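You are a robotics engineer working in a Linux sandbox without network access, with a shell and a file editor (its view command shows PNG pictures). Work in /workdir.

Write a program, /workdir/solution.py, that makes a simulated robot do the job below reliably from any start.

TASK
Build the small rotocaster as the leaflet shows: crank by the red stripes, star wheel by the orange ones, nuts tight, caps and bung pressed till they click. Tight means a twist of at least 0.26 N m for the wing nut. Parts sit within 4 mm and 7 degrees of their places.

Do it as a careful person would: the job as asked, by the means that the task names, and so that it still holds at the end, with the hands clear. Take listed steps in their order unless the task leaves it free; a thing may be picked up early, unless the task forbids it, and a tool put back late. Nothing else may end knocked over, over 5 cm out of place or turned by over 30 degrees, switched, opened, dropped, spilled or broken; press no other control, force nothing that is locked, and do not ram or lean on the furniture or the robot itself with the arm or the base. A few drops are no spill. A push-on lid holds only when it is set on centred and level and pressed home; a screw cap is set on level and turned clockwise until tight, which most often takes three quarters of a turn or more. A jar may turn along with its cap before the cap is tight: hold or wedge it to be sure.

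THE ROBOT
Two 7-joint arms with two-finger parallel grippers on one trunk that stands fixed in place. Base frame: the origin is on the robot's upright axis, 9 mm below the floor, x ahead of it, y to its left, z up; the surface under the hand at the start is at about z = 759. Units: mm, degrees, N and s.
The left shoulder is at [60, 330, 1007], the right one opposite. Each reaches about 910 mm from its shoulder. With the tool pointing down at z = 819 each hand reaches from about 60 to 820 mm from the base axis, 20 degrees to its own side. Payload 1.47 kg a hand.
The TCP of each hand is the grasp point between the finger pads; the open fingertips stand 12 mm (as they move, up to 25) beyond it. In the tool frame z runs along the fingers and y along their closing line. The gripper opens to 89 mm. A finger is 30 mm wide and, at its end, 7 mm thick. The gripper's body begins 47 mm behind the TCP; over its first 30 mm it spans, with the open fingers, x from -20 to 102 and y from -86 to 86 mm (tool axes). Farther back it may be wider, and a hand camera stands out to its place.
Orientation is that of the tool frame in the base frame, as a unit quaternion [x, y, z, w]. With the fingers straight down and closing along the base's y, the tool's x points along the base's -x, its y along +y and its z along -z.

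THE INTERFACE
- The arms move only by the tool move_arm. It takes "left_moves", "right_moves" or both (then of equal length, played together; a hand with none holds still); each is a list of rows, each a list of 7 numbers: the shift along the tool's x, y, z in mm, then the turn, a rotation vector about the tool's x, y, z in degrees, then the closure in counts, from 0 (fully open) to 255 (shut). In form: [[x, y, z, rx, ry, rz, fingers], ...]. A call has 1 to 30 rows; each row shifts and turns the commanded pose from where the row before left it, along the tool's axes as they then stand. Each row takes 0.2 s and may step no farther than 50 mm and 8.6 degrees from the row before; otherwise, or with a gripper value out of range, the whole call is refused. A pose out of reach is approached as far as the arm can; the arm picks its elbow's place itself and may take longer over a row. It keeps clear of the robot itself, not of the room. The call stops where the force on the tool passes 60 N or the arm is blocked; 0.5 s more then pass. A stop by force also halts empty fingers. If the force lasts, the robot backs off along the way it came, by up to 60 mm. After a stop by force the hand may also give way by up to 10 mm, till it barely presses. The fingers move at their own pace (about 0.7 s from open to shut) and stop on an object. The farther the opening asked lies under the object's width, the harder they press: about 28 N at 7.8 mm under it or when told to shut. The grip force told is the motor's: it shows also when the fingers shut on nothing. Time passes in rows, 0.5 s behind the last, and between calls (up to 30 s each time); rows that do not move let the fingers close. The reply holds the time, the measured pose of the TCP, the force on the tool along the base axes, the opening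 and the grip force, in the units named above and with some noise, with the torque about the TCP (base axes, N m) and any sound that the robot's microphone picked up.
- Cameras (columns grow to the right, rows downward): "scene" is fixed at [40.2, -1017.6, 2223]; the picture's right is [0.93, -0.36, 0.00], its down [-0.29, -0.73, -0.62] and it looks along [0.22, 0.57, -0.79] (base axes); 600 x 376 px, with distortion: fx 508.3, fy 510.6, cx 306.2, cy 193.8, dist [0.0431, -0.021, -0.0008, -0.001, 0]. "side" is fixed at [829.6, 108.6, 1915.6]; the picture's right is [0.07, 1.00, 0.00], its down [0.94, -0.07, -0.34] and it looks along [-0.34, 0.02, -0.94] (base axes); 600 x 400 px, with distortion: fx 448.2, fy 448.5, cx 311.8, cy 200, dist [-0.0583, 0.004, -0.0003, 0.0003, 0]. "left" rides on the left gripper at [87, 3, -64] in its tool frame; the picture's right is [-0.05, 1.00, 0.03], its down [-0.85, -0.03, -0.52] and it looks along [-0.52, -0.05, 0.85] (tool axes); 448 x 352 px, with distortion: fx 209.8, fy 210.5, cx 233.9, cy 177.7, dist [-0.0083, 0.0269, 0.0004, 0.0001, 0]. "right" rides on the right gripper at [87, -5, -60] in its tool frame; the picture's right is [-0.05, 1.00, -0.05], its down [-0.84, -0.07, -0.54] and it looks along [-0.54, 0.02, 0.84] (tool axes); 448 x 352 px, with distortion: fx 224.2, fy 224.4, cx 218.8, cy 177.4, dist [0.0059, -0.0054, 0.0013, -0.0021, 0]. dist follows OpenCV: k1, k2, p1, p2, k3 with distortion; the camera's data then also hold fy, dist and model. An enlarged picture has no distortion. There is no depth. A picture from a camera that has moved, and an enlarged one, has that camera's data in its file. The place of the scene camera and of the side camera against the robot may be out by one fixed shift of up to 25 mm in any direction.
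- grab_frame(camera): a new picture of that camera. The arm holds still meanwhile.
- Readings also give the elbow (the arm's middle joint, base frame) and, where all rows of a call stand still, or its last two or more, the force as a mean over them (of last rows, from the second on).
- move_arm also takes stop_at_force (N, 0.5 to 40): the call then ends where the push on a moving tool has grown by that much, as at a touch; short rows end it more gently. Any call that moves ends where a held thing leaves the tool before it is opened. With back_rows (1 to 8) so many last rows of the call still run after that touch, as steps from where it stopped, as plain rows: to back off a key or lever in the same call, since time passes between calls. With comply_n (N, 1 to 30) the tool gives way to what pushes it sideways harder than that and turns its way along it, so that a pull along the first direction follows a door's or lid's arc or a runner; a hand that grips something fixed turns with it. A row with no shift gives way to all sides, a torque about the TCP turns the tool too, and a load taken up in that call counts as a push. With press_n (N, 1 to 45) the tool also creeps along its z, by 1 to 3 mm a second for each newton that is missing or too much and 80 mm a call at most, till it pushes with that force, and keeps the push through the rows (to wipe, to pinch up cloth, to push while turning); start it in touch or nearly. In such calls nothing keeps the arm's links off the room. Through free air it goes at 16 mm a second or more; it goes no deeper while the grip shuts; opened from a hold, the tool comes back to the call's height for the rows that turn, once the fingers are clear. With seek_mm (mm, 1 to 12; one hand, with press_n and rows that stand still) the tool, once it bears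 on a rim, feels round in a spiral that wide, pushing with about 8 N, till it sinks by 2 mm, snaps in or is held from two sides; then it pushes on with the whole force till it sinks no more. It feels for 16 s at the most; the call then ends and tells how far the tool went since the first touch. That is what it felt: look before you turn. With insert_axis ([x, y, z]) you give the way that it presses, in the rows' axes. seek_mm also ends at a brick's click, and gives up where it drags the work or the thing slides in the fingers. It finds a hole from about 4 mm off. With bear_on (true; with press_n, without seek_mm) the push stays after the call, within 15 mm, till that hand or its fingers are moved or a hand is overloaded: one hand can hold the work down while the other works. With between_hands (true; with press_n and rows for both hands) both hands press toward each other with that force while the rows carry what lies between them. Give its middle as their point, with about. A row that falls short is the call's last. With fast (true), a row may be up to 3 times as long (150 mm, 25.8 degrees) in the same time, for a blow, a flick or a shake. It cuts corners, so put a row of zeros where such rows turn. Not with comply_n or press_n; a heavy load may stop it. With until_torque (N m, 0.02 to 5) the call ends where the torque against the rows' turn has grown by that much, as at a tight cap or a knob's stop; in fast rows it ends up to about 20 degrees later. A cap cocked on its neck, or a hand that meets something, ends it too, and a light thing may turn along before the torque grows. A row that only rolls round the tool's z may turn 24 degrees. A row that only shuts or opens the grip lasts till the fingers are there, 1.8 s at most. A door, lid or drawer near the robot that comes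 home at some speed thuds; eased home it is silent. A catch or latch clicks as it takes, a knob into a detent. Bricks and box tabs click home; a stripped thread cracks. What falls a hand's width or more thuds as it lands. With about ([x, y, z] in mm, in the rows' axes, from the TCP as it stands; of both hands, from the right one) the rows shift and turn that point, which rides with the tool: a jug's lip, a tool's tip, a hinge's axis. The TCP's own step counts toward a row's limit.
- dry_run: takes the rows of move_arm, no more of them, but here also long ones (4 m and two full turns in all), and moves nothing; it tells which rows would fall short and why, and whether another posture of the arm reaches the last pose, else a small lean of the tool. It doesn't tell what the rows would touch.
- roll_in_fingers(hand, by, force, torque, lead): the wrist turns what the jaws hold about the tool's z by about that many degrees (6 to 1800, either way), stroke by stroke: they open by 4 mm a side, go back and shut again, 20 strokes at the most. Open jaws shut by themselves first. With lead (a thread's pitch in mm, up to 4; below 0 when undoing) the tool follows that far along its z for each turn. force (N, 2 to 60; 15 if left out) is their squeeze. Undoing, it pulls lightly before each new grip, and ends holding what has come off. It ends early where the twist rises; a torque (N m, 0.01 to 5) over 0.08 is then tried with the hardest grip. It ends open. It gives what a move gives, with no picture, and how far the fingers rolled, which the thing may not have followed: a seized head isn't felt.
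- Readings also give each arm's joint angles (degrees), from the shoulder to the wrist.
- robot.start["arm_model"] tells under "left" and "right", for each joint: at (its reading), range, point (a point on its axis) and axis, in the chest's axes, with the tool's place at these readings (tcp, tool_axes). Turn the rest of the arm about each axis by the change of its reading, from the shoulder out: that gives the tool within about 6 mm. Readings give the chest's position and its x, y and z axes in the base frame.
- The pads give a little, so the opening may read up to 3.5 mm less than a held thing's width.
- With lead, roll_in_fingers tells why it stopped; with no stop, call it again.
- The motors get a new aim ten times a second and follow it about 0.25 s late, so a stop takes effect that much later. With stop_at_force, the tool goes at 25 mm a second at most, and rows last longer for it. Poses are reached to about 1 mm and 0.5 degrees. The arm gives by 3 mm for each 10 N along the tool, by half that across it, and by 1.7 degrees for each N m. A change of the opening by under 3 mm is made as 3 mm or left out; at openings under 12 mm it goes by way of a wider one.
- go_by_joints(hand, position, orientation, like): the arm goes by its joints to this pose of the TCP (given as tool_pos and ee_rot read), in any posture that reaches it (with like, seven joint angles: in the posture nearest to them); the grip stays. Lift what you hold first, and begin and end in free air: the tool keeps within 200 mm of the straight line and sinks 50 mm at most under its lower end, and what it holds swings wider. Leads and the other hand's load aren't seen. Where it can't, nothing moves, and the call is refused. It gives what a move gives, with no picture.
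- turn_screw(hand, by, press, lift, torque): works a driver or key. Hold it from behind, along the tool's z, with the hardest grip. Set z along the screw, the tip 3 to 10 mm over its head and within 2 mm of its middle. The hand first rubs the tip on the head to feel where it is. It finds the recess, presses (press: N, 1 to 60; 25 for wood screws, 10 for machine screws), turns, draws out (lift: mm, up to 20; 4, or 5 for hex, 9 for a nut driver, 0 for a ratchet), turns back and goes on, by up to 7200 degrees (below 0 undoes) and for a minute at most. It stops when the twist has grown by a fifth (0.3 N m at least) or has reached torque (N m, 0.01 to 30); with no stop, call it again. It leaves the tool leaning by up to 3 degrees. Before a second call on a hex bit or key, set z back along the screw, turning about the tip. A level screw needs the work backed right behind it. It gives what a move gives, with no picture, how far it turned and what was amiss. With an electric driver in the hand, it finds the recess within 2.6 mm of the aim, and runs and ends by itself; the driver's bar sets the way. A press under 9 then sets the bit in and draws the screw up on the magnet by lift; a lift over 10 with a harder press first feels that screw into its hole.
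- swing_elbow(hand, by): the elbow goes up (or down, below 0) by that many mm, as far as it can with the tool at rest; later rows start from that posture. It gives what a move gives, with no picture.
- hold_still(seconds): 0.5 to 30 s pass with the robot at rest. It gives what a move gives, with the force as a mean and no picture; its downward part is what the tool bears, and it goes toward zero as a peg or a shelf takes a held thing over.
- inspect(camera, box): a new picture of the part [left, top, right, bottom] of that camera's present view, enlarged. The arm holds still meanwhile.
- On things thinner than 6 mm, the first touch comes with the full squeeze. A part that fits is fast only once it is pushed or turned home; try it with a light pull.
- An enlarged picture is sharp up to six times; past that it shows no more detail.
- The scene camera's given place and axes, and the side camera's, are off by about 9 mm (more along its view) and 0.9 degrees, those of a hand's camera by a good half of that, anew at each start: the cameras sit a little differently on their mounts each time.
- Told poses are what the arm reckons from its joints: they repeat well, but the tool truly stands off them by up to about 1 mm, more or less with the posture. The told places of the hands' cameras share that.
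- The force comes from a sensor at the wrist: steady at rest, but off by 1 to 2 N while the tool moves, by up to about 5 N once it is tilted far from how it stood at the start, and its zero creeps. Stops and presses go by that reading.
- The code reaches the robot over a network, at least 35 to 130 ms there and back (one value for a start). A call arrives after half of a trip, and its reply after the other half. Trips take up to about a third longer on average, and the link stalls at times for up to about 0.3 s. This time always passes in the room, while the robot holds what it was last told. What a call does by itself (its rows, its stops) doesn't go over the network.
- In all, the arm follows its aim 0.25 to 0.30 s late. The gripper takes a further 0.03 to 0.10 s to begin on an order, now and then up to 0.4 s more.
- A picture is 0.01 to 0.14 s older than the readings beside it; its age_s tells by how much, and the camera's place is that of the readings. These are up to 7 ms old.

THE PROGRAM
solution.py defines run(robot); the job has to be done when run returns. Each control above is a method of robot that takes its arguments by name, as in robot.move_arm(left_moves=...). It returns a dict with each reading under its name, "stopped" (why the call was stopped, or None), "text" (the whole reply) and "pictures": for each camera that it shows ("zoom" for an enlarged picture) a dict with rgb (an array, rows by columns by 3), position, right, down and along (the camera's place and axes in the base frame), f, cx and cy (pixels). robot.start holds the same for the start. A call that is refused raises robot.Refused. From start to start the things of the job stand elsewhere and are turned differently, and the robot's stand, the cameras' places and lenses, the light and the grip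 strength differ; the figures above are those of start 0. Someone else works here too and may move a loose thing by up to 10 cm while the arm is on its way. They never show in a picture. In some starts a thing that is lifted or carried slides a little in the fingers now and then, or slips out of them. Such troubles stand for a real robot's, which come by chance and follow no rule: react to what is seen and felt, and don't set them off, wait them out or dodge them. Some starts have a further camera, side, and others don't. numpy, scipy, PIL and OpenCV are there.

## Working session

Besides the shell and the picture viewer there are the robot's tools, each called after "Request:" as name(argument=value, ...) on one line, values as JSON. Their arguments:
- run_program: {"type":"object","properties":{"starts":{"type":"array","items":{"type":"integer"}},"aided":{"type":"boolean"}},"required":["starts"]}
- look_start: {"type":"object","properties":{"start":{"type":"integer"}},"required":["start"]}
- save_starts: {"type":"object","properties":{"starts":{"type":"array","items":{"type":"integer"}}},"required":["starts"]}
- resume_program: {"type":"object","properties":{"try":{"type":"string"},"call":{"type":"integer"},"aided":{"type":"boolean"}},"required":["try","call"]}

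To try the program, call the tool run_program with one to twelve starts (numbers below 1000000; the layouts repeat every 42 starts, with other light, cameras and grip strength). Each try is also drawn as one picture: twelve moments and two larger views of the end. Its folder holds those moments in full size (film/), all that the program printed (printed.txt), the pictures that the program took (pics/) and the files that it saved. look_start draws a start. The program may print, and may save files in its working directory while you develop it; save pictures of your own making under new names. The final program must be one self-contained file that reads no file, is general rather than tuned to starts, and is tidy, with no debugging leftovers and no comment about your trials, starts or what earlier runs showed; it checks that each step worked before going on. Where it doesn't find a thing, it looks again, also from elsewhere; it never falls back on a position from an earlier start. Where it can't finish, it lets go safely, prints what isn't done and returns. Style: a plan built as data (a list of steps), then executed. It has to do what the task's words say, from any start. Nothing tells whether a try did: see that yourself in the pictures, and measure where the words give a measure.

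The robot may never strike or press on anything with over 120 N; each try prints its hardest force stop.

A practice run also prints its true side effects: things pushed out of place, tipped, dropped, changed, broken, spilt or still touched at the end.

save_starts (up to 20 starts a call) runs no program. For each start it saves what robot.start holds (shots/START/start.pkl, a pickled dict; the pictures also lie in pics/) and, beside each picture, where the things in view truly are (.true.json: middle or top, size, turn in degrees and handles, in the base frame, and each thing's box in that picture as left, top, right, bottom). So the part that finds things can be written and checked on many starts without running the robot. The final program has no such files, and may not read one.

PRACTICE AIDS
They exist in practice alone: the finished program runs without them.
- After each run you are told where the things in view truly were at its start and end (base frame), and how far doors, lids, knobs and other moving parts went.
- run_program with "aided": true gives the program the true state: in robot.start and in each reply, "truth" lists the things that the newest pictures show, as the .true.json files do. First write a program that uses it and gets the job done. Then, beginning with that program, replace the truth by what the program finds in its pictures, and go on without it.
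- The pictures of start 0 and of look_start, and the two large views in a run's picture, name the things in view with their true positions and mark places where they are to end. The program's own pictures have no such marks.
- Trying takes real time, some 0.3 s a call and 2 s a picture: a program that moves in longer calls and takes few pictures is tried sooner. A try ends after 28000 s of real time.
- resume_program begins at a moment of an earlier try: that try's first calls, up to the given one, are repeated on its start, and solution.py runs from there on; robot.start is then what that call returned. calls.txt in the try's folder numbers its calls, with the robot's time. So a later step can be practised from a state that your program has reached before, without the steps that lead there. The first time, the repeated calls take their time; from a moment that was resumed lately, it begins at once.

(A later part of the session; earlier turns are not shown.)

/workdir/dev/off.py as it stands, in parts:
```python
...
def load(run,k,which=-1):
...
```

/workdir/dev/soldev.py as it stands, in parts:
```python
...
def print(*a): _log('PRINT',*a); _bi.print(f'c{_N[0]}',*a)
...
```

```bash
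cd /workdir && cat dev/log.py dev/build.py dev/lg.sh dev/show.py dev/ed.py dev/tx.py dev/off.py; ls runs
```

```text
import pickle,time as _t,traceback as _tb,os as _os,re as _re,builtins as _bi
_T0=_t.time(); _V=[]; _S=[]; _N=[0]
def _log(*a):
    with open('log.txt','a') as f: _bi.print(f'[{_t.time()-_T0:.0f}s c{_N[0]} p{len(_V)}]',*[round(float(x),2) if isinstance(x,(float,np.floating)) else x for x in a],file=f)
def print(*a): _log('PRINT',*a); _bi.print(f'c{_N[0]}',*a)
np.set_printoptions(precision=2,suppress=True,linewidth=200)
class _Robot:
    def __init__(s,r,start): s.r=r; s.start=start; s.Refused=r.Refused
    def __getattr__(s,n):
        def f(**k):
            if _os.path.exists('/workdir/STOP') or _t.time()-_T0>_LIMIT: raise RuntimeError('stopped')
            try: o=getattr(s.r,n)(**k)
            except s.Refused as e: _log(' REFUSED',n,str(e)[:200]); raise
            _N[0]+=1
            with open('texts.txt','a') as g: _bi.print(_N[0],n,{a:b for a,b in k.items() if 'moves' not in a},'\n',o['text'],file=g)
            if n in('grab_frame','inspect'): return o
            side=k.get('hand') or ('left' if 'left_moves' in k else 'right')
            known=('left_','right_','chest','clock','text','pictures','stopped','left joints','right joints','truth')
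            extra={a:str(v)[:170] for a,v in o.items() if not a.startswith(known)}
            opt={a:b for a,b in k.items() if 'moves' not in a and a not in('hand','insert_axis','position','like','orientation','about')}
            if o.get('stopped') or extra or 'press_n' in opt or 'until_torque' in opt or n!='move_arm':
                _log('  ',n[:4],side[0],opt,'->',(o.get('stopped') or '')[:110],extra or '',np.array(o[side+'_tool_pos']),'F',np.array(o[side+'_contact_force']),'M',np.array(o[side+'_moment']),'g',o[side+'_finger_gap'])
            return o
        return f
_pic=Arm.picture
def _picture(self,window=None):
    v=_pic(self,window); v.number=len(_V)
    _V.append(dict(name='wide' if window is None else 'zoom',side=self.side,K=v.K,rgb=v.rgb.round().clip(0,255).astype(np.uint8),carrier=v.carrier,mount=self.told_mount,cal=self.mount,gap=self.gap,things=[(t.name,t.pose) for t in _B[0].things],hold=self.hold if self.load else None,fits=[]))
    return v
Arm.picture=_picture
def _note(tag,thing,T,U,view):
    d=_V[view.number]; d['fits'].append((thing.name,T,U)); p=carry(T,thing.shape.middle); R=view.carrier[:3,:3]
    _log('   '+tag,thing.name,((carry(U@inverse(T),p)-p)@R).round(1),(rotvec(U@inverse(T))@R).round(1),'sup',support(thing.shape,U,[view],_B[0].screens(thing)))
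def _wrap(name):
    def deco(g):
        f=globals()[name]; globals()[name]=lambda *a,**k: g(f,*a,**k)
    return deco
_look=Arm.look; _L=[None]
def _look2(self,*a): _L[0]=_look(self,*a); return _L[0]
Arm.look=_look2
@_wrap('sight')
def _(f,b,arm,t,*a):
    r=f(b,arm,t,*a); _note('sight',t,t.pose,r[0],_L[0]); return r
@_wrap('fit_in_hand')
def _(f,b,arm,v):
    T=v.carrier@arm.hold
    try: return f(b,arm,v)
    finally: _note('hand',arm.load,T,v.carrier@arm.hold,v)
@_wrap('host_in')
def _(f,b,v,host,place):
    U=f(b,v,host,place); _note('host',host,host.pose,U,v); return U
@_wrap('feel_in')
def _(f,*a):
    r=f(*a); _log('  SHORT',r); return r
@_wrap('take')
def _(f,b,t,p):
    _log(' take',t.name,p.arm.side,p.cost,[int(round(angle((T@inverse(p.hold))[:3,2],-Z))) for T in(p.start,p.goal)],'w',p.width,t.middle.round()); return f(b,t,p)
@_wrap('set_down')
def _(f,b,arm,T): _log(' set_down',T[:3,3].round()); return f(b,arm,T)
@_wrap('examine')
def _(f,b,t):
    T=t.pose; r=f(b,t); _log(' examine',t.name,r,t.middle.round(1),t.pose[2,:3])
    for d in _V[-3:]: d['fits'].append((t.name,T,t.pose))
    return r
@_wrap('candidates')
def _(f,b,n,v,th):
    r=f(b,n,v,th)
    if th or _S: _log(' cand',n,th,*[(round(float(s),2),T[:3,3].round().astype(int).tolist()) for s,T in r[:4]])
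    return r
@_wrap('check')
def _(f,b,step,*a):
    t=b.placed[step.label]; T=t.pose; n=len(_V)
    r=f(b,step,*a); rel=inverse(t.host.pose)@t.pose; _V[n]['fits'].append((t.name,T,t.pose))
    _log('  CHECK short',r,(rel[:3,3]-t.place[:3,3]).round(1),rotvec(rel@inverse(t.place)).round(1)); return r
@_wrap('carry_out')
def _(f,b,step):
    if RESUME and PLAN.index(step)<_AT[0]: return True
    if step.label==UNTIL: raise RuntimeError('until')
    _AT[0]=PLAN.index(step); _state(b,step.label); return f(b,step)
@_wrap('insert')
def _(f,b,step,p):
    f(b,step,p); _state(b)
@_wrap('recover')
def _(f,b):
    f(b); _state(b)
@_wrap('survey')
def _(f,b):
    if not RESUME: f(b); _log('surveyed',b.scale,b.table,missing(b))
_B=[None]; _AT=[0]
class _P(pickle.Pickler):
    def persistent_id(s,o):
        if isinstance(o,_Robot): return 'robot'
        if isinstance(o,Shape): return 'shape'
        if isinstance(o,View): return 'view'
        if isinstance(o,type) and o.__name__ in('Bench','Arm','Thing'): return o.__name__
class _U(pickle.Unpickler):
    def persistent_load(s,i): return globals().get(i) if i[0].isupper() else None
def _state(b,label=''):
    import io,zlib; f=io.BytesIO(); sh,b.shapes=b.shapes,{}; _P(f).dump(b); b.shapes=sh
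    _S.append(dict(label=label,step=_AT[0],bench=zlib.compress(f.getvalue(),1),scale=b.scale,table=b.table,call=_N[0],pic=len(_V)))
    _log('== STATE',label) if label else _log('  (state)')
def _thaw(s,fresh):
    import io,zlib; b=_U(io.BytesIO(zlib.decompress(s['bench']))).load()
    for t in b.things:
        t.shape=b.shape(t.name); t.__dict__={**Thing(t.name,t.shape,t.pose).__dict__,**t.__dict__}
    for a,o in zip(b.arms,fresh.arms): a.robot,a.lens=o.robot,o.lens; a.__dict__={**o.__dict__,**a.__dict__}
    b.__dict__={**fresh.__dict__,**b.__dict__}
    return b
_run=run; _init=Bench.__init__
def _init2(self,robot):
    _init(self,robot); _B[0]=self
    if RESUME:
        s=[s for s in pickle.load(open(f'/workdir/runs/{RESUME[0]}/states.pkl','rb')) if s['call']==RESUME[1]][-1]
        self.__dict__=_thaw(s,self).__dict__; _N[0]=s['call']; _AT[0]=s['step']
Bench.__init__=_init2
RESUME=UNTIL=None; _LIMIT=3000
def run(robot):
    start=pickle.load(open(f'/workdir/runs/{RESUME[0]}/start.pkl','rb')) if RESUME else robot.start
    pickle.dump(dict(start),open('start.pkl','wb'))
    try: _run(_Robot(robot,start))
    except Exception: _log(_tb.format_exc()); print(_tb.format_exc()[-300:])
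    finally:
        _state(_B[0],'end'); pickle.dump((_V,_S),open('data.pkl','wb')); pickle.dump(_S,open('states.pkl','wb')); print('real',round(_t.time()-_T0),'cpu',round(_t.process_time()),'pics',len(_V))
import glob,sys,os
os.chdir('/workdir')
def text(): return '\n\n'.join(open(f).read() for f in sorted(glob.glob('/workdir/src/*.py')))
if __name__=='__main__':
    t=text()
    open('dev/sol.py','w').write(t)
    open('dev/soldev.py','w').write(t+'\n\n'+open('dev/log.py').read())
    for f in sys.argv[1:]: t+='\n\n'+(f if '=' in f else open(f).read())
    open('solution.py','w').write(t)
#!/bin/bash
# lg.sh run from to   (labels, or call numbers)
f=/workdir/runs/$1/log.txt
if [[ $2 =~ ^[0-9]+$ ]]; then awk -v a=$2 -v b=${3:-99999} '{c=substr($2,2)+0; if(c>=a&&c<=b)print}' $f; else awk "/STATE $2/,/STATE ${3:-zzz}/" $f; fi | sed -E "s/stop_at_force/saf/; s/stopped in row ([0-9]+) \((left|right) hand\): the force on the tool changed[^[{]*/TOUCH /; s/ +/ /g; s/'//g; s/\[ /[/g; s/ \]/]/g; s/^\[[0-9]+s /[/; s/move //; s/ -> / /; s/(go_b .).*/\1/; s/press_n: /p/; s/([ [-])0\./\1./g" | cut -c1-200
from off import *
def show(run,idx,out='/tmp/s.png',k=1.5,cols=3,raw=False):
    D,S=pickle.load(open(f'/workdir/runs/{run}/data.pkl','rb')); sc=S[-1]['scale']; sh={}; ims=[]
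    def shape(n):
        if n not in sh: sh[n]=Shape(LEAFLET) if n=='leaflet' else Shape(SOLIDS[n],sc)
        return sh[n]
    for i in idx:
        d=D[i-1]; v=mkview(d); v.mount=d['cal']; last={}
        for n,T,U in d['fits']:
            if n in SOLIDS: last[n]=U
        items=[] if raw else [(shape(n),U) for n,U in last.items()]
        im=overlay(v,items,k*448/v.size[0]); cv2.putText(im,f'p{i}',(4,18),0,.6,(0,255,255),2); ims.append(im)
    h=max(i.shape[0] for i in ims); w=max(i.shape[1] for i in ims); cols=min(cols,len(ims)); rows=-(-len(ims)//cols)
    M=np.zeros((rows*h,cols*w,3),np.uint8)
    for j,im in enumerate(ims): M[j//cols*h:j//cols*h+im.shape[0],j%cols*w:j%cols*w+im.shape[1]]=im
    cv2.imwrite(out,M)
if __name__=='__main__':
    a=sys.argv[2:]; o={}
    for x in [x for x in a if '=' in x]: o[x.split('=')[0]]=eval(x.split('=')[1])
    show(sys.argv[1],[int(x) for x in a if '=' not in x],**o)
def sub(p,*pairs):
    p='/workdir/src/'+p; s=open(p).read()
    for a,b in zip(pairs[::2],pairs[1::2]):
        if isinstance(a,tuple): i=s.index(a[0]); j=s.index(a[1],i) if a[1] else len(s); s=s[:i]+b+s[j:]
        else: assert a in s,a; s=s.replace(a,b)
    open(p,'w').write(s)
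import sys,re
t=open(f'/workdir/runs/{sys.argv[1]}/texts.txt').read(); side=sys.argv[2]; a,b=int(sys.argv[3]),int(sys.argv[4])
keys=sys.argv[5].split(',') if len(sys.argv)>5 else ['tool_pos','contact_force','moment','finger_gap']
for blk in re.split(r'\n(?=\d+ [a-z_]+ \{)',t):
    n=int(blk.split()[0])
    if a<=n<=b and 'tool_pos' in blk:
        g=lambda k:(re.search(side+r'[a-z]*_'+k+r'[a-z ]*: (.*)',blk) or [0,'-'])[1].replace(',','')
        other=[l[:150] for l in blk.split('\n')[1:] if l.strip() and not re.match(r' ?(clock|left_|right_|chest|left joints|right joints)',l)]
        print(n,blk.split()[1][:4],re.search(r'clock: (.*)',blk)[1],*[g(k) for k in keys],*other)
import sys; sys.path.insert(0,'/workdir/dev')
from soldev import *
import soldev as sd
from builtins import print
sd._log=lambda *a:None
import sol
for _n in ("sight","fit_in_hand","host_in","examine","candidates"): globals()[_n]=getattr(sol,_n)
from mont import mont
import pickle,json,glob,time
np.set_printoptions(precision=2,suppress=True,linewidth=170)
NAMES={'caster base board':'board','frame rest':'rest','striker peg':'peg','lower mould half':'lower mould','upper mould half':'upper mould','clamp batten':'batten','black bearing cap':'black cap','blue bearing cap':'blue cap'}
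def mkview(d):
    v=View.__new__(View); K=d['K']
    View.__init__(v,dict(f=K[0,0],fy=K[1,1],cx=K[0,2]+.5,cy=K[1,2]+.5,rgb=d['rgb']),d['carrier'],d['mount'])
    v.hand=v.side=d['side']; v.name=d.get('name'); v.screens=[(Arm.fingers(None,d.get('gap',88.8)),v.carrier)]
    return v
def truth(k):
    out=[]
    for f in sorted(glob.glob(f'/workdir/shots/{k}/pics/*.true.json')):
        for t in json.load(open(f))['things']:
            if not any(t['centre']==u['centre'] for u in out): t['name']=NAMES.get(t['name'],t['name']); out.append(t)
    return out
def overlay(v,items,k=1,screens=None):
    im=cv2.resize(v.rgb.clip(0,255).astype(np.uint8)[...,::-1],None,fx=k,fy=k,interpolation=cv2.INTER_CUBIC)
    for sh,T in items:
        i,px,n,o=visible_edges(v,sh,T,[x for x in items if x[1] is not T] if screens is None else screens)
        for p,oo in zip((px+.5)*k-.5,o): im[int(round(p[1])),int(round(p[0]))]=(0,255,0) if oo else (255,255,0)
    return im[::-1,::-1].copy()
def views(k,run='008'):
    D,s,z=pickle.load(open(f'/workdir/runs/{run}_start{k}/cal.pkl','rb')); V=[]
    for d in D:
        v=mkview(d); v.mount=d['cal']; v.hand=v.side; V.append(v)
    return V,s,z
from types import SimpleNamespace as NS
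def fakebench(k): return Bench(NS(start=pickle.load(open(f'/workdir/shots/{k}/start.pkl','rb'))))
def compare(b,k):
    tr=truth(k); o=[]
    for t in b.things:
        e=min([np.linalg.norm((t.middle-u['centre'])[:2]) for u in tr if u['name']==t.name],default=-1)
        o.append(f"{t.name[:7]}:{getattr(t,'score',0):.2f}/{e:.0f}".replace('0.','.').replace('/-1',''))
    print(k,round(b.scale,3),round(b.table,1),missing(b),' '.join(o))
def load(run,k,which=-1):
    r=f'/workdir/runs/{run:03d}_start{k}'; D,S=pickle.load(open(r+'/data.pkl','rb')); f=Bench(NS(start=pickle.load(open(r+'/start.pkl','rb'))))
    s=[s for s in S if s['label']==which][0] if isinstance(which,str) else S[which] if which<30 else [s for s in S if s['call']==which][-1]
    b=sd._thaw(s,f)
    class L(list):
        def __getitem__(self,i):
            if isinstance(i,slice): return [self[j] for j in range(len(D))[i]]
            v=mkview(D[i]); v.arm=b.arms[v.side=='right']; v.mount=v.arm.mount; v.gap=D[i]['gap']; v.d=D[i]; return v
    return b,L(D)
002_start0
003_start0
004_start0
005_start0
006_start0
007_start0
008_start1
008_start13
008_start2
008_start7
009_start0
009_start1
009_start13
009_start3
009_start4
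009_start5
010_start1
010_start4
011_start4
012_start4
013_start0
013_start1
013_start5
014_start0
014_start1
014_start3
015_start0
015_start1
015_start3
```

```bash
cd /workdir && dev/lg.sh 015_start1 "red-side blue" | head -120; ls runs/015_start1 | head -20; cat runs/015_start1/printed.txt | tail -30
```

```text
[c313 p75] == STATE red-side blue cap
[c313 p75] take blue cap right 20.35 [38, 53] w 41.47 [602. -349. 765.]
[c317 p76] sight blue cap [. 3.3 -.] [.6 . .7] sup .28
[c317 p76] PRINT red-side blue cap: the blue cap isnt where it was
[c319 p76] (state)
[c325 p79] cand blue cap False (0.65, [533, -350, 765]) (0.55, [532, -380, 765]) (0.44, [532, -359, 757]) (0.36, [532, -365, 757])
[c325 p79] take blue cap right 19.95 [37, 53] w 41.47 [627. -268. 765.]
[c327 p80] sight blue cap [-. 1.1 .] [-. . -.] sup .88
[c336 p80] go_b r
[c337 p81] hand blue cap [-1.7 -.5 1.6] [.3 -.7 .1] sup .79
[c338 p82] sight upright [1.2 -1. 1.5] [.1 . -.1] sup .67
[c342 p83] hand blue cap [-2.5 -.4 6.9] [.1 11.8 .] sup .84
[c342 p83] host upright [-.1 .2 -.5] [.1 . -.] sup .72
[c348 p83] r {p6} [331.5 37.3 933.3] F [-1.3 1.5 2.8] M [-.02 -.19 .] g 42.0
[c348 p83] SHORT -7.57
[c350 p84] hand blue cap [.1 -. -.3] [. -.4 .] sup .83
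[c350 p84] host upright [-. -.8 .2] [.1 .1 -.1] sup .52
[c350 p84] (state)
[c354 p85] host upright [-1.1 .3 -1.] [-.2 . .2] sup .74
[c354 p85] CHECK short .05 [.3 -.4 .] [. -. -.2]
[c359 p85] r {saf: 4} TOUCH [355.4 40. 956.9] F [-1.2 .6 .4] M [-.09 -.15 -.01] g .0
[c360 p85] r {p15} [357.2 40.7 956.9] F [-1.9 -2.3 15.3] M [-.37 -.11 -.02] g .0
[c361 p85] r {p25} [357.6 41. 956.8] F [-3.3 -3.8 24.6] M [-.52 -.05 -.04] g .0
[c362 p85] r {p35} [358. 42.1 956.8] F [-6.9 -7.6 36.3] M [-.76 .02 -.07] g .0
[c363 p85] r {p45} [358.1 42.4 956.8] F [-7.7 -10.2 45.5] M [-.92 .05 -.08] g .0
[c364 p85] r {p45} [358.1 42.5 956.8] F [-7.7 -10.1 45.4] M [-.93 .03 -.09] g .0
[c369 p86] host upright [.5 1.4 .2] [-.2 . .2] sup .71
[c369 p86] CHECK short .24 [.7 -1.7 .] [. -. -.3]
[c369 p86] == STATE plain-side blue cap
[c369 p86] take blue cap right 23.42 [60, 30] w 41.47 [533. -361. 765.]
[c371 p86] go_b r
[c372 p87] sight blue cap [.8 -.8 1.3] [-.5 -. .3] sup .78
[c379 p87] set_down [270. . 763.]
[c381 p87] go_b r
[c382 p88] hand blue cap [.1 . -.5] [-.3 -.4 .1] sup .89
[c385 p88] r {saf: 2.5} TOUCH [250.7 .2 786.3] F [-1.9 .3 .6] M [-.06 -.2 -.03] g 42.0
[c388 p88] take blue cap left 2.16 [0, 0] w 41.47 [270. -. 768.]
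[c391 p88] go_b r
[c394 p89] sight blue cap [-.2 -.8 -.] [. -. -1.4] sup .91
[c400 p90] hand blue cap [-.4 .2 .1] [-.1 1.6 .] sup .89
[c401 p91] sight upright [.5 2.8 .] [-. -. .3] sup .71
[c405 p92] hand blue cap [.2 -.1 -.1] [-.1 .9 .] sup .9
[c405 p92] host upright [-. .2 -.1] [.1 -. -.] sup .77
[c407 p92] l {saf: 3} TOUCH [640.1 57.6 937.6] F [-.4 -.2 .6] M [.01 -.06 .01] g 42.0
[c408 p92] l {p6} [641.1 57.5 937.5] F [-.6 -.2 5.3] M [-.02 -.04 .01] g 42.0
[c408 p92] SHORT -.26
[c410 p93] hand blue cap [.4 -.1 -.3] [-. .3 .] sup .79
[c410 p93] host upright [.9 .1 -.8] [.1 -. .2] sup .75
[c410 p93] (state)
[c414 p94] host upright [-2.9 .4 -1.1] [-.1 -.2 -.1] sup .79
[c420 p97] examine blue cap .77 [635.3 57.1 921.6] [.01 .01 1.]
[c420 p97] CHECK short -.42 [.7 1.9 -.] [-. . .1]
[c428 p97] l {p15} [636.6 56.5 956.9] F [-2.9 1.1 14.8] M [.07 .11 -.01] g .0
[c429 p97] l {p25} [637.4 56.5 956.9] F [-5. 2.3 25.3] M [.11 .25 -.02] g .0
[c430 p97] l {p35} [637.6 56.2 956.9] F [-7.8 3.8 34.9] M [.13 .39 -.01] g .0
[c431 p97] l {p45} [638. 55.8 956.9] F [-12.1 6.1 45.] M [.2 .57 -.01] g .0
[c432 p97] l {p45} [638.1 55.7 956.9] F [-12.2 6.3 44.9] M [.19 .56 -.02] g .0
[c437 p98] host upright [.5 1.6 -.2] [-.3 -. -.1] sup .71
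[c437 p98] CHECK short .36 [-.3 2. -.] [. -. -.1]
[c437 p98] == STATE orange-side black cap
[c437 p98] take black cap right 1.26 [0, 0] w 41.47 [562. -234. 768.]
[c439 p98] go_b l
[c441 p99] sight black cap [-.4 . -.] [. -. -.5] sup .91
[c447 p100] hand black cap [-.4 .1 -.] [-.2 3.8 -.1] sup .89
[c448 p101] sight outer frame [.1 -.6 .] [. -. -.] sup .73
[c452 p102] hand black cap [. -.1 -.1] [-. . -.] sup .86
[c452 p102] host outer frame [-1. .5 .2] [-. . -.] sup .84
[c454 p102] r {saf: 3} TOUCH [489.3 133. 938.8] F [-1.2 1.3 .3] M [-.16 -.18 -.03] g 42.0
[c455 p102] r {p6} [489.5 133.3 938.8] F [-2. -.4 6.7] M [-.24 . -.01] g 42.0
[c455 p102] SHORT .99
[c457 p103] hand black cap [-1.2 .2 1.] [-.1 -.6 -.1] sup .94
[c457 p103] host outer frame [-.7 .5 -.7] [-. -. -.] sup .78
[c457 p103] (state)
[c461 p104] host outer frame [-.1 .4 .3] [. . .] sup .86
[c461 p104] CHECK short .43 [.1 .2 .] [-. -. .2]
[c467 p104] r {saf: 4} TOUCH [489.7 132.5 956.9] F [-1. 1.1 .5] M [-.18 -.15 -.01] g .0
[c468 p104] r {p15} [489.5 133. 956.6] F [-2.5 -1.2 15.6] M [-.29 .02 -.01] g .0
[c469 p104] r {p25} [490. 134.3 956.3] F [-4.3 -2.7 25.5] M [-.34 .18 -.04] g .0
[c470 p104] r {p35} [490.1 135.4 956.6] F [-5.1 -4. 34.5] M [-.39 .29 -.01] g .0
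[c471 p104] r {p45} [490.3 135.7 956.5] F [-6.1 -6.4 45.1] M [-.45 .47 .01] g .0
[c472 p104] r {p45} [490.6 135.8 956.4] F [-6.9 -7.2 46.5] M [-.46 .46 .01] g .0
[c477 p105] host outer frame [-.2 -.1 -.1] [-. . .1] sup .84
[c483 p106] go_b l
[c486 p108] examine black cap .42 [489.1 142.7 924.5] [-.1 -.56 .83]
[c486 p108] PRINT orange-side black cap: the black cap doesnt sit in its place
[c488 p108] (state)
[c488 p108] take black cap left 4.11 [20, 15] w 41.47 [489. 143. 925.]
[c490 p109] sight black cap [.2 . .1] [.2 .1 -.5] sup .53
[c497 p110] hand black cap [. . .] [. . .] sup .36
[c497 p110] PRINT orange-side black cap: the black cap cant be made out in the hand
[c499 p110] set_down [395. 255. 763.]
[c501 p111] hand black cap [. -. .] [. . .] sup .28
[c504 p111] l {saf: 2.5} TOUCH [395.6 261.3 784.5] F [-.1 . .] M [-.02 . .] g 42.0
[c507 p111] (state)
[c507 p111] take black cap left .86 [0, 0] w 41.47 [396. 256. 768.]
[c509 p112] sight black cap [4.7 -1.4 .] [-. -. 2.3] sup .55
[c515 p113] hand black cap [1.6 .1 3.7] [-.1 10.7 .1] sup .52
[c516 p114] sight outer frame [-.3 .1 -.] [-. -. -.] sup .85
[c520 p115] hand black cap [. 1. -.1] [-.1 .1 .] sup .73
[c520 p115] host outer frame [-.7 .2 .5] [. . .1] sup .91
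[c523 p115] l {saf: 3} TOUCH [490.6 131.1 946.9] F [-.6 -.1 .9] M [. -.11 .01] g 42.0
[c524 p115] l {p6} [490.9 131. 946.8] F [-2. .8 5.7] M [.02 -.01 -.01] g 42.0
[c524 p115] SHORT 5.81
[c527 p116] hand black cap [.2 -. -.2] [. .2 .] sup .68
[c527 p116] host outer frame [.6 -.3 -.] [-. -. -.] sup .89
[c530 p116] l {saf: 3} TOUCH [490.8 129.7 947.] F [-.7 -.5 .9] M [.06 -.07 .02] g 42.0
[c531 p116] l {p6} [491.1 129.5 946.8] F [-2.2 .5 7.] M [.14 -.09 .04] g 42.0
[c531 p116] SHORT 5.67
[c534 p117] hand black cap [.2 .1 -.2] [-. .1 .] sup .74
[c534 p117] host outer frame [.2 -.4 .] [. -. .1] sup .88
[c538 p117] l {saf: 3} TOUCH [490.9 131.7 946.7] F [-.7 -.2 .7] M [.01 -.11 .01] g 42.0
[c539 p117] l {p6} [491.4 131.6 946.6] F [-.5 -.2 5.] M [.04 -.02 .01] g 42.0
[c539 p117] SHORT 5.53
[c542 p118] hand black cap [-.1 -.1 .] [. -. .] sup .65
[c542 p118] host outer frame [.5 -.5 .] [. -. .1] sup .92
[c547 p118] l {saf: 3} TOUCH [491. 129.1 947.] F [-.5 -.3 1.3] M [.04 -.08 .03] g 42.0
[c548 p118] l {p6} [491.4 129. 946.9] F [-1.6 .4 5.9] M [.07 -.01 .02] g 42.0
[c548 p118] SHORT 5.86
[c551 p119] hand black cap [-. . -.] [-. -.1 .] sup .67
[c551 p119] host outer frame [.5 -.7 .3] [. -. .1] sup .87
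calls.txt
data.pkl
film
film.png
log.txt
pics
printed.txt
solution.py
start.pkl
states.pkl
texts.txt
c317 red-side blue cap: the blue cap isn't where it was
c486 orange-side black cap: the black cap doesn't sit in its place
c497 orange-side black cap: the black cap can't be made out in the hand
c613 orange-side black cap: the black cap won't go in
c625 orange-side black cap: the black cap isn't where it was
c678 orange-side black cap: the black cap didn't click
c724 plain-side black cap: the left arm was held up on its way
c750 plain-side black cap: the black cap doesn't sit in its place
c806 plain-side black cap: no black cap lies so that it can be taken
c906 plain-side black cap: the fingers missed the black cap
c917 plain-side black cap: the fingers missed the black cap
c925 plain-side black cap: the fingers missed the black cap
c929 plain-side black cap: the black cap isn't where it was
c933 Not done: plain-side black cap, crank, star wheel, lower mould, upper mould, batten, first wing nut, second wing nut, bung
c933 real 1470 cpu 252 pics 212
```

```bash
cd /workdir && grep -l snap runs/*/texts.txt runs/*/log.txt runs/*/printed.txt runs/*/calls.txt 2>/dev/null; grep -n -i "heard\|snap\|click" runs/015_start1/texts.txt | head -20; echo; grep -n -B6 -A3 -i "snap" runs/012_start4/log.txt | cut -c1-220 | head -70
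```

```text
runs/011_start4/texts.txt
runs/011_start4/log.txt
```

```bash
cd /workdir && python3 dev/tx.py 015_start1 r 342 366; python3 dev/tx.py 015_start1 r 452 477; sed -n 1,30p runs/015_start1/calls.txt | cut -c1-160 | head -8
```

```text
343 move 580.6 [332.1 37.6 952.1] [-1.7 0.0 0.6] [-0.01 -0.12 -0.02] 42.0
344 move 581.7 [332.2 37.6 952.0] [-1.7 0.1 0.6] [-0.02 -0.11 -0.03] 42.0
345 move 582.7 [331.4 36.6 953.1] [-1.8 0.0 0.5] [-0.01 -0.13 -0.03] 42.0
346 move 584.0 [331.5 36.6 953.1] [-1.8 0.0 0.6] [0.0 -0.12 -0.02] 42.0
347 move 586.8 [331.4 37.0 938.8] [-1.9 1.2 1.0] [0.01 -0.1 0.0] 42.0
348 move 588.5 [331.5 37.3 933.3] [-1.3 1.5 2.8] [-0.02 -0.19 0.0] 42.0
349 move 589.6 [331.4 37.6 933.3] [-1.4 1.0 3.1] [-0.06 -0.21 -0.03] 42.0
351 move 591.1 [331.3 37.1 932.2] [-1.6 0.2 0.6] [-0.03 -0.11 -0.04] 62.7
352 move 592.6 [331.6 36.6 952.5] [-1.6 0.3 0.5] [-0.04 -0.12 -0.06] 62.7
353 move 593.9 [331.6 37.3 987.4] [-1.8 0.2 0.6] [-0.04 -0.13 -0.05] 62.7
355 move 597.7 [355.5 39.4 978.4] [-0.9 0.4 0.0] [-0.06 -0.13 -0.01] 0.0
356 move 598.8 [354.7 39.7 978.6] [-1.0 0.5 -0.1] [-0.07 -0.14 -0.01] 0.0
357 move 599.9 [354.4 39.4 963.7] [-1.0 0.5 0.1] [-0.06 -0.13 -0.01] 0.0
358 move 600.9 [354.5 39.6 963.9] [-0.9 0.5 0.1] [-0.06 -0.12 -0.01] 0.0
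359 move 603.3 [355.4 40.0 956.9] [-1.2 0.6 0.4] [-0.09 -0.15 -0.01] 0.0 stopped in row 8 (right hand): the force on the tool changed by as much as was asked; the commanded pose now lies on the row's line, as far along as t
360 move 604.9 [357.2 40.7 956.9] [-1.9 -2.3 15.3] [-0.37 -0.11 -0.02] 0.0
361 move 606.6 [357.6 41.0 956.8] [-3.3 -3.8 24.6] [-0.52 -0.05 -0.04] 0.0
362 move 608.3 [358.0 42.1 956.8] [-6.9 -7.6 36.3] [-0.76 0.02 -0.07] 0.0
363 move 609.9 [358.1 42.4 956.8] [-7.7 -10.2 45.5] [-0.92 0.05 -0.08] 0.0
364 move 611.6 [358.1 42.5 956.8] [-7.7 -10.1 45.4] [-0.93 0.03 -0.09] 0.0
365 move 613.5 [356.4 41.1 956.7] [-1.5 -0.8 21.8] [-0.41 -0.1 -0.02] 0.0
366 move 614.7 [355.3 39.9 956.8] [-0.3 2.1 6.5] [-0.13 -0.12 0.0] 0.0
453 move 782.5 [489.1 132.5 948.9] [-0.9 1.2 -0.5] [-0.17 -0.13 -0.02] 42.0
454 move 785.0 [489.3 133.0 938.8] [-1.2 1.3 0.3] [-0.16 -0.18 -0.03] 42.0 stopped in row 10 (right hand): the force on the tool changed by as much as was asked; the commanded pose now lies on the row's line, as far along as 
455 move 786.7 [489.5 133.3 938.8] [-2.0 -0.4 6.7] [-0.24 0.0 -0.01] 42.0
456 move 787.7 [489.2 133.0 938.8] [-0.5 1.9 2.7] [-0.15 -0.09 -0.04] 42.0
458 move 789.5 [489.0 132.8 936.5] [-1.0 1.2 -0.6] [-0.17 -0.15 -0.02] 62.7
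459 move 791.0 [489.0 132.4 956.9] [-0.9 1.1 -0.7] [-0.15 -0.13 -0.03] 62.7
460 move 792.2 [488.2 132.8 991.9] [-1.0 1.2 -0.4] [-0.16 -0.15 -0.03] 62.7
462 move 795.9 [489.5 132.0 977.2] [-1.0 1.0 -0.3] [-0.15 -0.14 -0.01] 0.0
463 move 797.0 [489.5 132.1 977.3] [-1.0 1.0 -0.4] [-0.15 -0.14 -0.01] 0.0
464 move 798.0 [489.5 132.5 962.6] [-1.0 1.3 -0.6] [-0.18 -0.15 -0.01] 0.0
465 move 799.1 [489.7 132.5 962.6] [-1.2 1.1 -0.6] [-0.15 -0.17 -0.01] 0.0
466 move 800.2 [489.6 132.3 963.7] [-1.1 1.2 -0.4] [-0.17 -0.16 -0.01] 0.0
467 move 802.5 [489.7 132.5 956.9] [-1.0 1.1 0.5] [-0.18 -0.15 -0.01] 0.0 stopped in row 8 (right hand): the force on the tool changed by as much as was asked; the commanded pose now lies on the row's line, as far along as t
468 move 804.2 [489.5 133.0 956.6] [-2.5 -1.2 15.6] [-0.29 0.02 -0.01] 0.0
469 move 805.9 [490.0 134.3 956.3] [-4.3 -2.7 25.5] [-0.34 0.18 -0.04] 0.0
470 move 807.5 [490.1 135.4 956.6] [-5.1 -4.0 34.5] [-0.39 0.29 -0.01] 0.0
471 move 809.2 [490.3 135.7 956.5] [-6.1 -6.4 45.1] [-0.45 0.47 0.01] 0.0
472 move 810.9 [490.6 135.8 956.4] [-6.9 -7.2 46.5] [-0.46 0.46 0.01] 0.0
473 move 812.7 [490.7 134.0 956.6] [-0.2 0.8 27.3] [-0.24 0.18 0.01] 0.0
474 move 814.0 [489.9 133.0 956.7] [1.6 2.5 14.8] [-0.21 0.03 0.02] 0.0
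475 move 815.4 [488.4 132.0 965.0] [-1.2 1.3 -0.6] [-0.18 -0.18 -0.01] 59.9
476 move 816.7 [488.8 131.3 999.8] [-1.0 1.3 -0.5] [-0.19 -0.15 -0.02] 59.9
1 1.1 s move_arm
2 4.9 s go_by_joints
3 6.0 s move_arm
4 9.7 s go_by_joints
5 12.8 s move_arm
6 14.1 s go_by_joints
7 14.2 s grab_frame
8 17.7 s move_arm
```

```bash
cd /workdir && grep -n -B9 -A3 -i "snap" runs/011_start4/log.txt | cut -c1-200 | head -80; grep -n -i "snap" runs/011_start4/texts.txt | head; grep surveyed runs/01[01]_start4/log.txt
```

```text
17-[335s c262 p4] pressed 10 left 3.04
18-[338s c263 p4]    move r {'press_n': 16} ->   [373.7 163.4 911.7] F [-1.  -2.4 17. ] M [-0.07 -0.39 -0.04] g 38.0
19-[339s c264 p4] pressed 16 left 2.64
20-[343s c268 p5]    fit blue cap [-0.12  0.19  0.23] [-0.14 -0.12  0.14] sup 0.96
21-[343s c268 p5] IN HOST [ -0.2   -0.41 136.92] [ 0.38  0.57 -0.37]
22-[347s c271 p5]    move r {'stop_at_force': 4} -> stopped in row 4 (right hand): the force on the tool changed by as much as was asked; the commanded pose now l  [397.4 164.1 939.5] F [-0.2 -0.4  0.
23-[347s c271 p5] top at -0.75
24-[350s c272 p5]    move r {'press_n': 15} ->   [398.7 165.5 939.1] F [-1.7 -3.3 15.3] M [-0.13  0.09  0.01] g 0.0
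25-[351s c273 p5] pressed 15 sank 0.4
26:[354s c274 p5]    move r {'press_n': 25} ->  {'heard': 'snap'} [399.5 165.7 938.2] F [-3.9 -6.7 25.2] M [-0.17  0.2   0.03] g 0.0
27-[356s c275 p5] pressed 25 sank 1.3
28-[359s c276 p5]    move r {'press_n': 35} ->   [399.5 165.3 938. ] F [-5.7 -7.6 34.8] M [-0.16  0.29  0.02] g 0.0
29-[360s c277 p5] pressed 35 sank 1.5
--
52-[397s c304 p10] pressed 10 left 0.79
53-[400s c305 p10]    move r {'press_n': 16} ->   [531.8  74.2 918.6] F [-2.4 -1.5 15.2] M [0.4  0.06 0.02] g 38.0
54-[402s c306 p10] pressed 16 left 0.49
55-[406s c310 p11]    fit black cap [ 0.84 -0.12 -1.29] [0.14 1.4  0.49] sup 0.93
56-[406s c310 p11] IN HOST [-1.36 79.57 17.28] [  0.47   0.11 179.94]
57-[409s c313 p11]    move r {'stop_at_force': 4} -> stopped in row 4 (right hand): the force on the tool changed by as much as was asked; the commanded pose now l  [530.1  95.2 939.2] F [-0.2 -0.1  0
58-[409s c313 p11] top at -0.23
59-[412s c314 p11]    move r {'press_n': 15} ->   [530.6  95.7 938.8] F [-3.7 -1.8 14.4] M [-0.03  0.06 -0.01] g 0.0
60-[414s c315 p11] pressed 15 sank 0.4
61:[417s c316 p11]    move r {'press_n': 25} ->  {'heard': 'snap'} [530.9  95.8 937.8] F [-5.8 -3.7 24.2] M [-0.08  0.09  0.  ] g 0.0
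62-[419s c317 p11] pressed 25 sank 1.4
63-[422s c318 p11]    move r {'press_n': 35} ->   [531.3  95.9 937.6] F [-8.  -4.8 35.6] M [-0.12  0.22 -0.01] g 0.0
64-[424s c319 p11] pressed 35 sank 1.6
678:heard: snap
1467:heard: snap
```

```bash
cd /workdir/dev && python3 show.py 015_start1 83 84 85 86 103 104 105 106 107 k=1.2 cols=3
```

```text
(no output)
```

View /tmp/s.png

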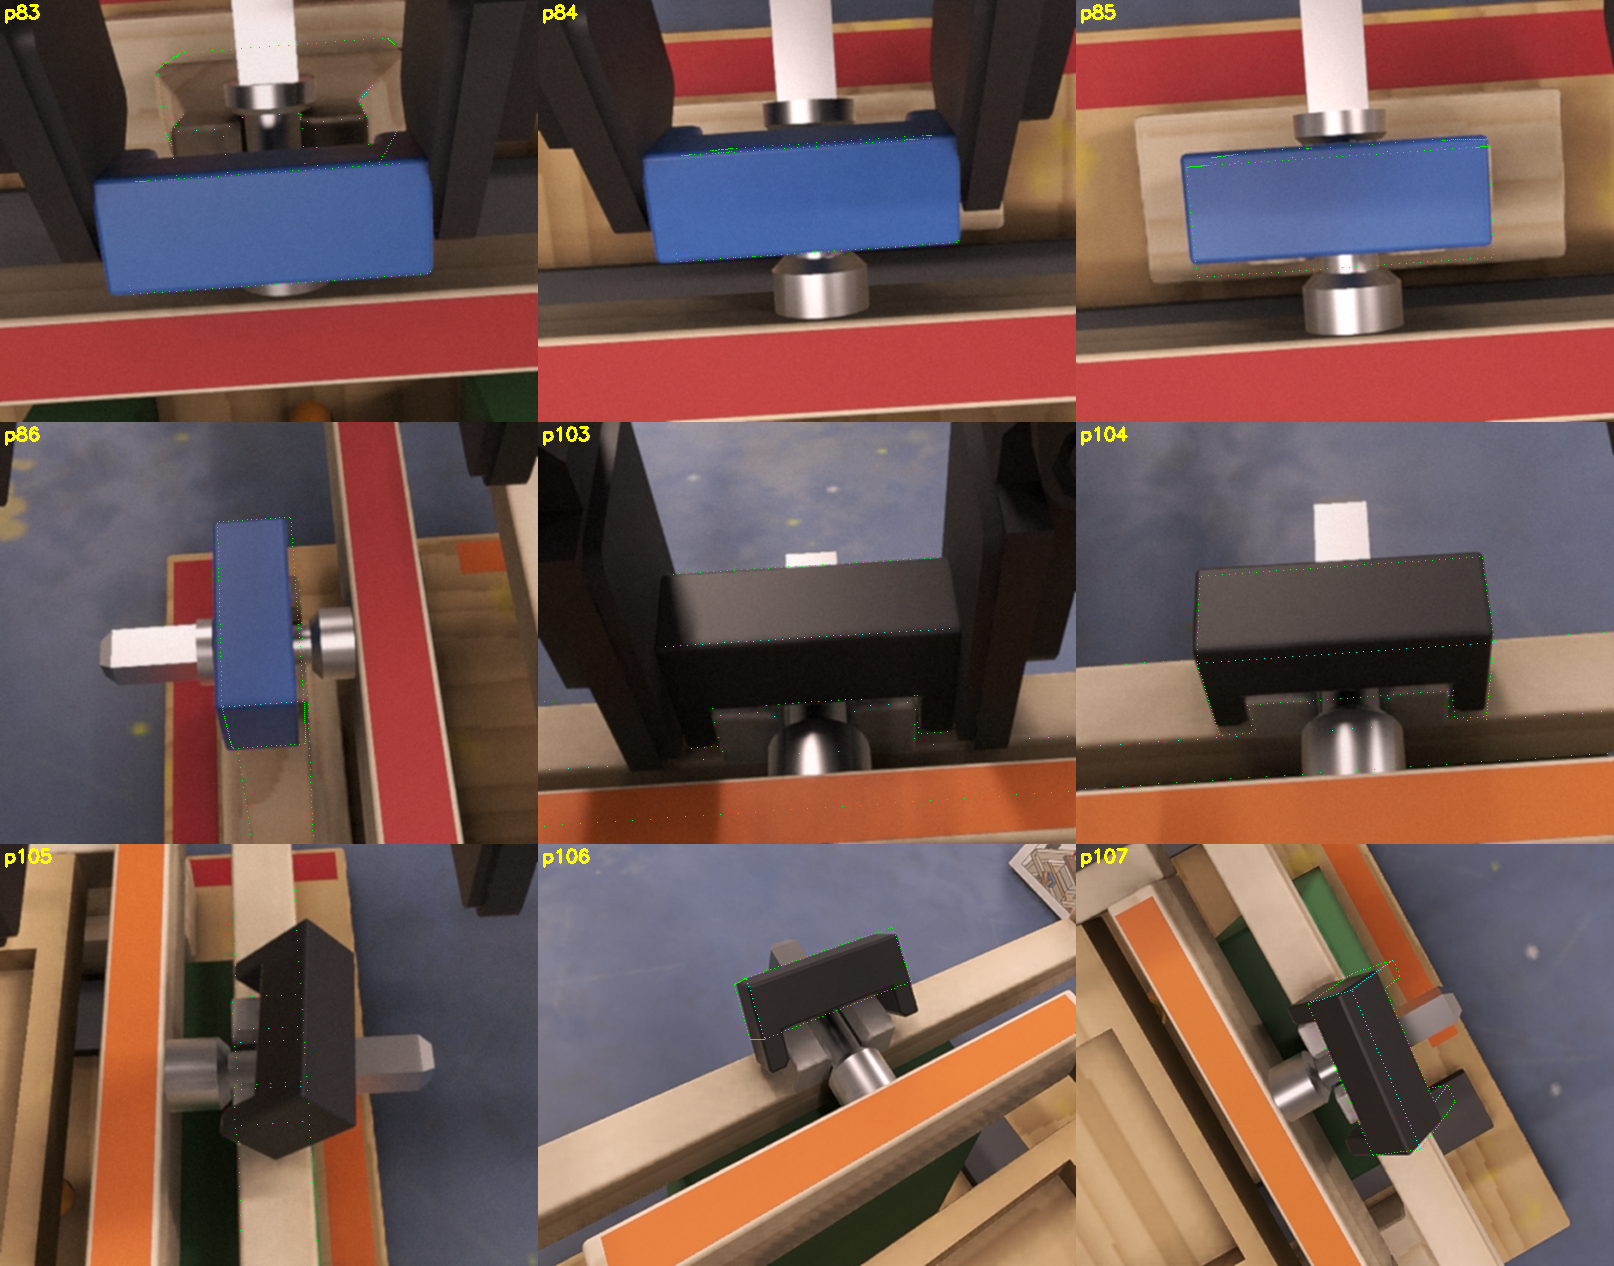

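```bash
cd /workdir && grep -c "heard" runs/*/texts.txt; dev/lg.sh 015_start1 640 760 | head -70; head -16 runs/011_start4/log.txt | cut -c1-220; python3 - <<'E'
import pickle
S=pickle.load(open('/workdir/runs/011_start4/data.pkl','rb'))[1]
print({k:v for k,v in S[-1].items() if k in('scale','table')})
E
```

```text
runs/010_start1/texts.txt:0
runs/010_start4/texts.txt:0
runs/011_start4/texts.txt:2
runs/012_start4/texts.txt:0
runs/013_start0/texts.txt:0
runs/013_start1/texts.txt:0
runs/013_start5/texts.txt:0
runs/014_start0/texts.txt:0
runs/014_start1/texts.txt:0
runs/014_start3/texts.txt:0
runs/015_start0/texts.txt:0
runs/015_start1/texts.txt:0
runs/015_start3/texts.txt:0
[c645 p133] hand black cap [.9 -.1 -1.4] [-.3 -2. .1] sup .82
[c646 p134] sight outer frame [-1.1 .9 1.1] [.2 -. .2] sup .71
[c650 p135] hand black cap [.7 -.3 -.2] [-.1 2.8 .] sup .86
[c650 p135] host outer frame [-.1 .1 -.5] [-.1 -. -.1] sup .77
[c654 p135] l {saf: 3} TOUCH [489.6 153.3 931.8] F [.6 . -.9] M [-.01 .12 -.11] g 42.0
[c655 p135] l {p6} [490.3 152.8 931.8] F [-2. .5 6.2] M [-.23 .15 -.17] g 42.0
[c655 p135] SHORT 1.15
[c657 p136] hand black cap [-.6 .1 .1] [. -2.7 -.] sup .86
[c657 p136] host outer frame [-.6 -.3 -.3] [-. -. -.] sup .64
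[c657 p136] (state)
[c661 p137] host outer frame [-.1 .1 -1.2] [-.1 -.1 -.1] sup .81
[c661 p137] CHECK short .32 [-.1 .4 -.] [-. -. .2]
[c668 p137] l {saf: 4} TOUCH [491. 130.6 956.7] F [. -.2 .3] M [.05 -.03 .02] g .0
[c669 p137] l {p15} [492. 130.4 956.5] F [-5.3 2.1 15.8] M [.14 .12 .02] g .0
[c670 p137] l {p25} [492.9 130.3 956.4] F [-7.3 3. 24.7] M [.19 .21 .01] g .0
[c671 p137] l {p35} [493.1 130.1 956.3] F [-12.6 5.6 36.3] M [.26 .35 -.03] g .0
[c672 p137] l {p45} [493.3 130. 956.2] F [-15.2 6.7 45.2] M [.31 .41 -.08] g .0
[c673 p137] l {p45} [493.4 129.8 956.2] F [-14.7 6.4 45.] M [.3 .4 -.1] g .0
[c678 p138] host outer frame [-1.5 1.7 .2] [. . -.4] sup .78
[c678 p138] CHECK short 1.99 [.7 2.2 .] [-. -. .1]
[c678 p138] PRINT orange-side black cap: the black cap didnt click
[c680 p138] (state)
[c686 p138] l {saf: 4} TOUCH [490.8 129. 956.7] F [-.1 -.5 .6] M [.09 -.01 .01] g .0
[c687 p138] l {p15} [491.9 128.7 956.4] F [-4.3 1.5 15.5] M [.17 .17 -.02] g .0
[c688 p138] l {p25} [492.3 128.5 956.3] F [-6.5 2.5 24.7] M [.22 .32 -.05] g .0
[c689 p138] l {p35} [493.3 127.9 956.3] F [-9.2 4. 35.5] M [.23 .5 -.06] g .0
[c690 p138] l {p45} [494.2 127.9 956.2] F [-10.9 6.3 46.] M [.29 .66 -.1] g .0
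[c691 p138] l {p45} [494.6 127.8 956.2] F [-9. 5.3 45.4] M [.26 .67 -.08] g .0
[c696 p139] host outer frame [.1 -.9 .] [-. . -.3] sup .84
[c696 p139] CHECK short 1.08 [1.1 1.1 .] [-. -. .]
[c696 p139] == STATE plain-side black cap
[c696 p139] take black cap left 27.71 [60, 30] w 41.47 [395. 245. 765.]
[c698 p140] sight black cap [-.4 .5 -.7] [. . -.] sup .89
[c708 p141] hand black cap [.3 -. -.2] [-.1 -.8 -.] sup .84
[c709 p142] sight outer frame [-.8 1.2 .5] [-.2 -. -.3] sup .86
[c713 p143] hand black cap [2.5 -.6 -.8] [.1 6.7 -.1] sup .76
[c713 p143] host outer frame [-1.3 .3 .8] [-.1 . -.2] sup .84
[c716 p143] l {saf: 3} TOUCH [500.4 -51.5 934.2] F [. -1.1 1.1] M [.08 -.09 .03] g 42.0
[c717 p143] l {p6} [500.3 -51.4 934.1] F [.1 -1.9 6.2] M [.21 -.11 .01] g 42.0
[c717 p143] SHORT 1.06
[c719 p144] hand black cap [-1. .2 .5] [-.1 -. .1] sup .89
[c719 p144] host outer frame [.1 .5 -.8] [-. . -.1] sup .63
[c719 p144] (state)
[c722 p144] l {} {left hand out of reach, approached as far as the arm can: row 1 (row 1: the arm is stretched; short by 20.0 mm and .0 degrees)} [499.1 -50.9 952.2] F [-.3 -1.2 .7] M [.1 -.09 .04] g 
[c723 p145] host outer frame [-. .5 -.5] [-.1 .1 -.2] sup .85
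[c724 p145] l {} {left hand out of reach, approached as far as the arm can: row 1 (row 1: the arm is stretched; short by 29.0 mm and .0 degrees)} [498.7 -50.6 955.7] F [. -1.8 .9] M [.13 -.07 .04] g .
[c724 p145] PRINT plain-side black cap: the left arm was held up on its way
[c725 p145] l {} {left hand out of reach, approached as far as the arm can: row 2 (row 2: the arm is stretched; short by 7.0 mm and .0 degrees)} [497.2 -49.9 961.7] F [-.1 -1.3 .6] M [.13 -.07 .05] g 
[c726 p145] l {} {left hand out of reach, approached as far as the arm can: row 1 (row 1: the arm is stretched; short by 14.0 mm and .0 degrees)} [496.8 -48.6 967.4] F [-.6 -1.1 .8] M [.07 -.13 .] g .
[c726 p145] (state)
[c727 p145] l {} {left hand out of reach, approached as far as the arm can: row 1 (row 1: the arm is stretched; short by 10.0 mm and .0 degrees)} [494.9 -47.3 976.1] F [-.4 -1. 1.] M [.04 -.12 .02] g 
[c728 p145] go_b l
[c735 p145] l {p15} [500. -33.7 956.9] F [-2.5 2.1 14.7] M [.27 -.1 .04] g .0
[c736 p145] l {p25} [501.1 -34.5 956.9] F [-4.9 3. 25.4] M [.43 .02 .07] g .0
[c737 p145] l {p35} [502.2 -35.2 956.9] F [-6.1 4.8 35.5] M [.52 -.01 .09] g .0
[c738 p145] l {p45} [504.7 -34.9 955.9] F [-4.3 6.4 43.1] M [.57 .01 .08] g .0
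[c739 p145] l {p45} [505.5 -35. 955.6] F [-4.9 6.5 45.6] M [.61 .01 .08] g .0
[c744 p146] host outer frame [. -.6 .3] [. . .2] sup .85
[c750 p149] examine black cap .19 [490.8 -34.4 907.9] [.12 .98 .18]
[c750 p149] PRINT plain-side black cap: the black cap doesnt sit in its place
[c752 p149] (state)
[c758 p152] cand black cap False (0.21, [313, 338, 765]) (0.2, [288, 356, 765]) (0.18, [332, 403, 757]) (0.17, [332, 431, 757])
[c758 p152] cand black cap True (0.37, [582, 78, 780]) (0.2, [288, 356, 765]) (0.17, [299, 349, 778]) (0.17, [385, -40, 800])
[301s c238 p0] == STATE red-side blue cap
[302s c238 p0] plan right 20.82 [np.float64(38.0), np.float64(52.0)] 37.49
[306s c240 p0]    swin l {'by': 200} ->  {'left hand out of reach, approached as far as the arm can': 'row 1'} [ 260.5  621.2 1118.5] F [-0.6  0.2  0.1] M [-0.04 -0.1   0.  ] g 33.2
[310s c242 p0]    swin r {'by': 200} ->  {'right hand out of reach, approached as far as the arm can': 'row 1'} [ 461.9 -206.9  840.5] F [ 0.2 -0.1  0.2] M [ 0.03  0.03 -0.01] g 68.0
[310s c243 p1]    fit blue cap [ 0.3   0.28 -0.23] [-0.38 -0.   -0.5 ] sup 0.92
[313s c248 p1]    move r {'stop_at_force': 7} ->   [ 462.8 -207.1  786.2] F [ 0.2 -0.2  0.2] M [0.04 0.03 0.01] g 57.2
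[321s c252 p1]    swin r {'by': 200} ->  {'right hand out of reach, approached as far as the arm can': 'row 1'} [374.7 162.  962.3] F [0.3 0.1 0.4] M [ 0.    0.08 -0.01] g 38.0
[322s c253 p2]    fit blue cap [ 1.    0.47 -0.71] [ 0.08  1.   -0.03] sup 0.96
[322s c254 p3]    fit board [-0.13 -0.65 -0.17] [ 0.01  0.   -0.01] sup 0.86
[324s c256 p4]    fit blue cap [ 0.08  0.05 -0.09] [ 0.03 -0.02 -0.05] sup 0.95
[324s c256 p4]    fit upright [ 0.05  0.56 -0.15] [-0.04  0.01  0.05] sup 0.88
[326s c258 p4]    move r {'stop_at_force': 4} -> stopped in row 4 (right hand): the force on the tool changed by as much as was asked; the commanded pose now l  [373.8 163.2 912.6] F [-0.5  0.   1. ] M [ 0.01 -0.03  0.  
[326s c258 p4] LEFT 3.54 of 7.77
[329s c259 p4]    move r {'press_n': 6} ->   [374.2 163.1 912.3] F [ 0.1 -0.4  6.3] M [ 0.   -0.16  0.01] g 38.0
[331s c260 p4] pressed 6 left 3.24
[333s c261 p4]    move r {'press_n': 10} ->   [374.  163.5 912.1] F [-0.3 -1.4 10.1] M [-0.07 -0.28 -0.04] g 38.0
{'table': np.float64(754.9255106869393), 'scale': np.float64(0.9712972412436293)}
```

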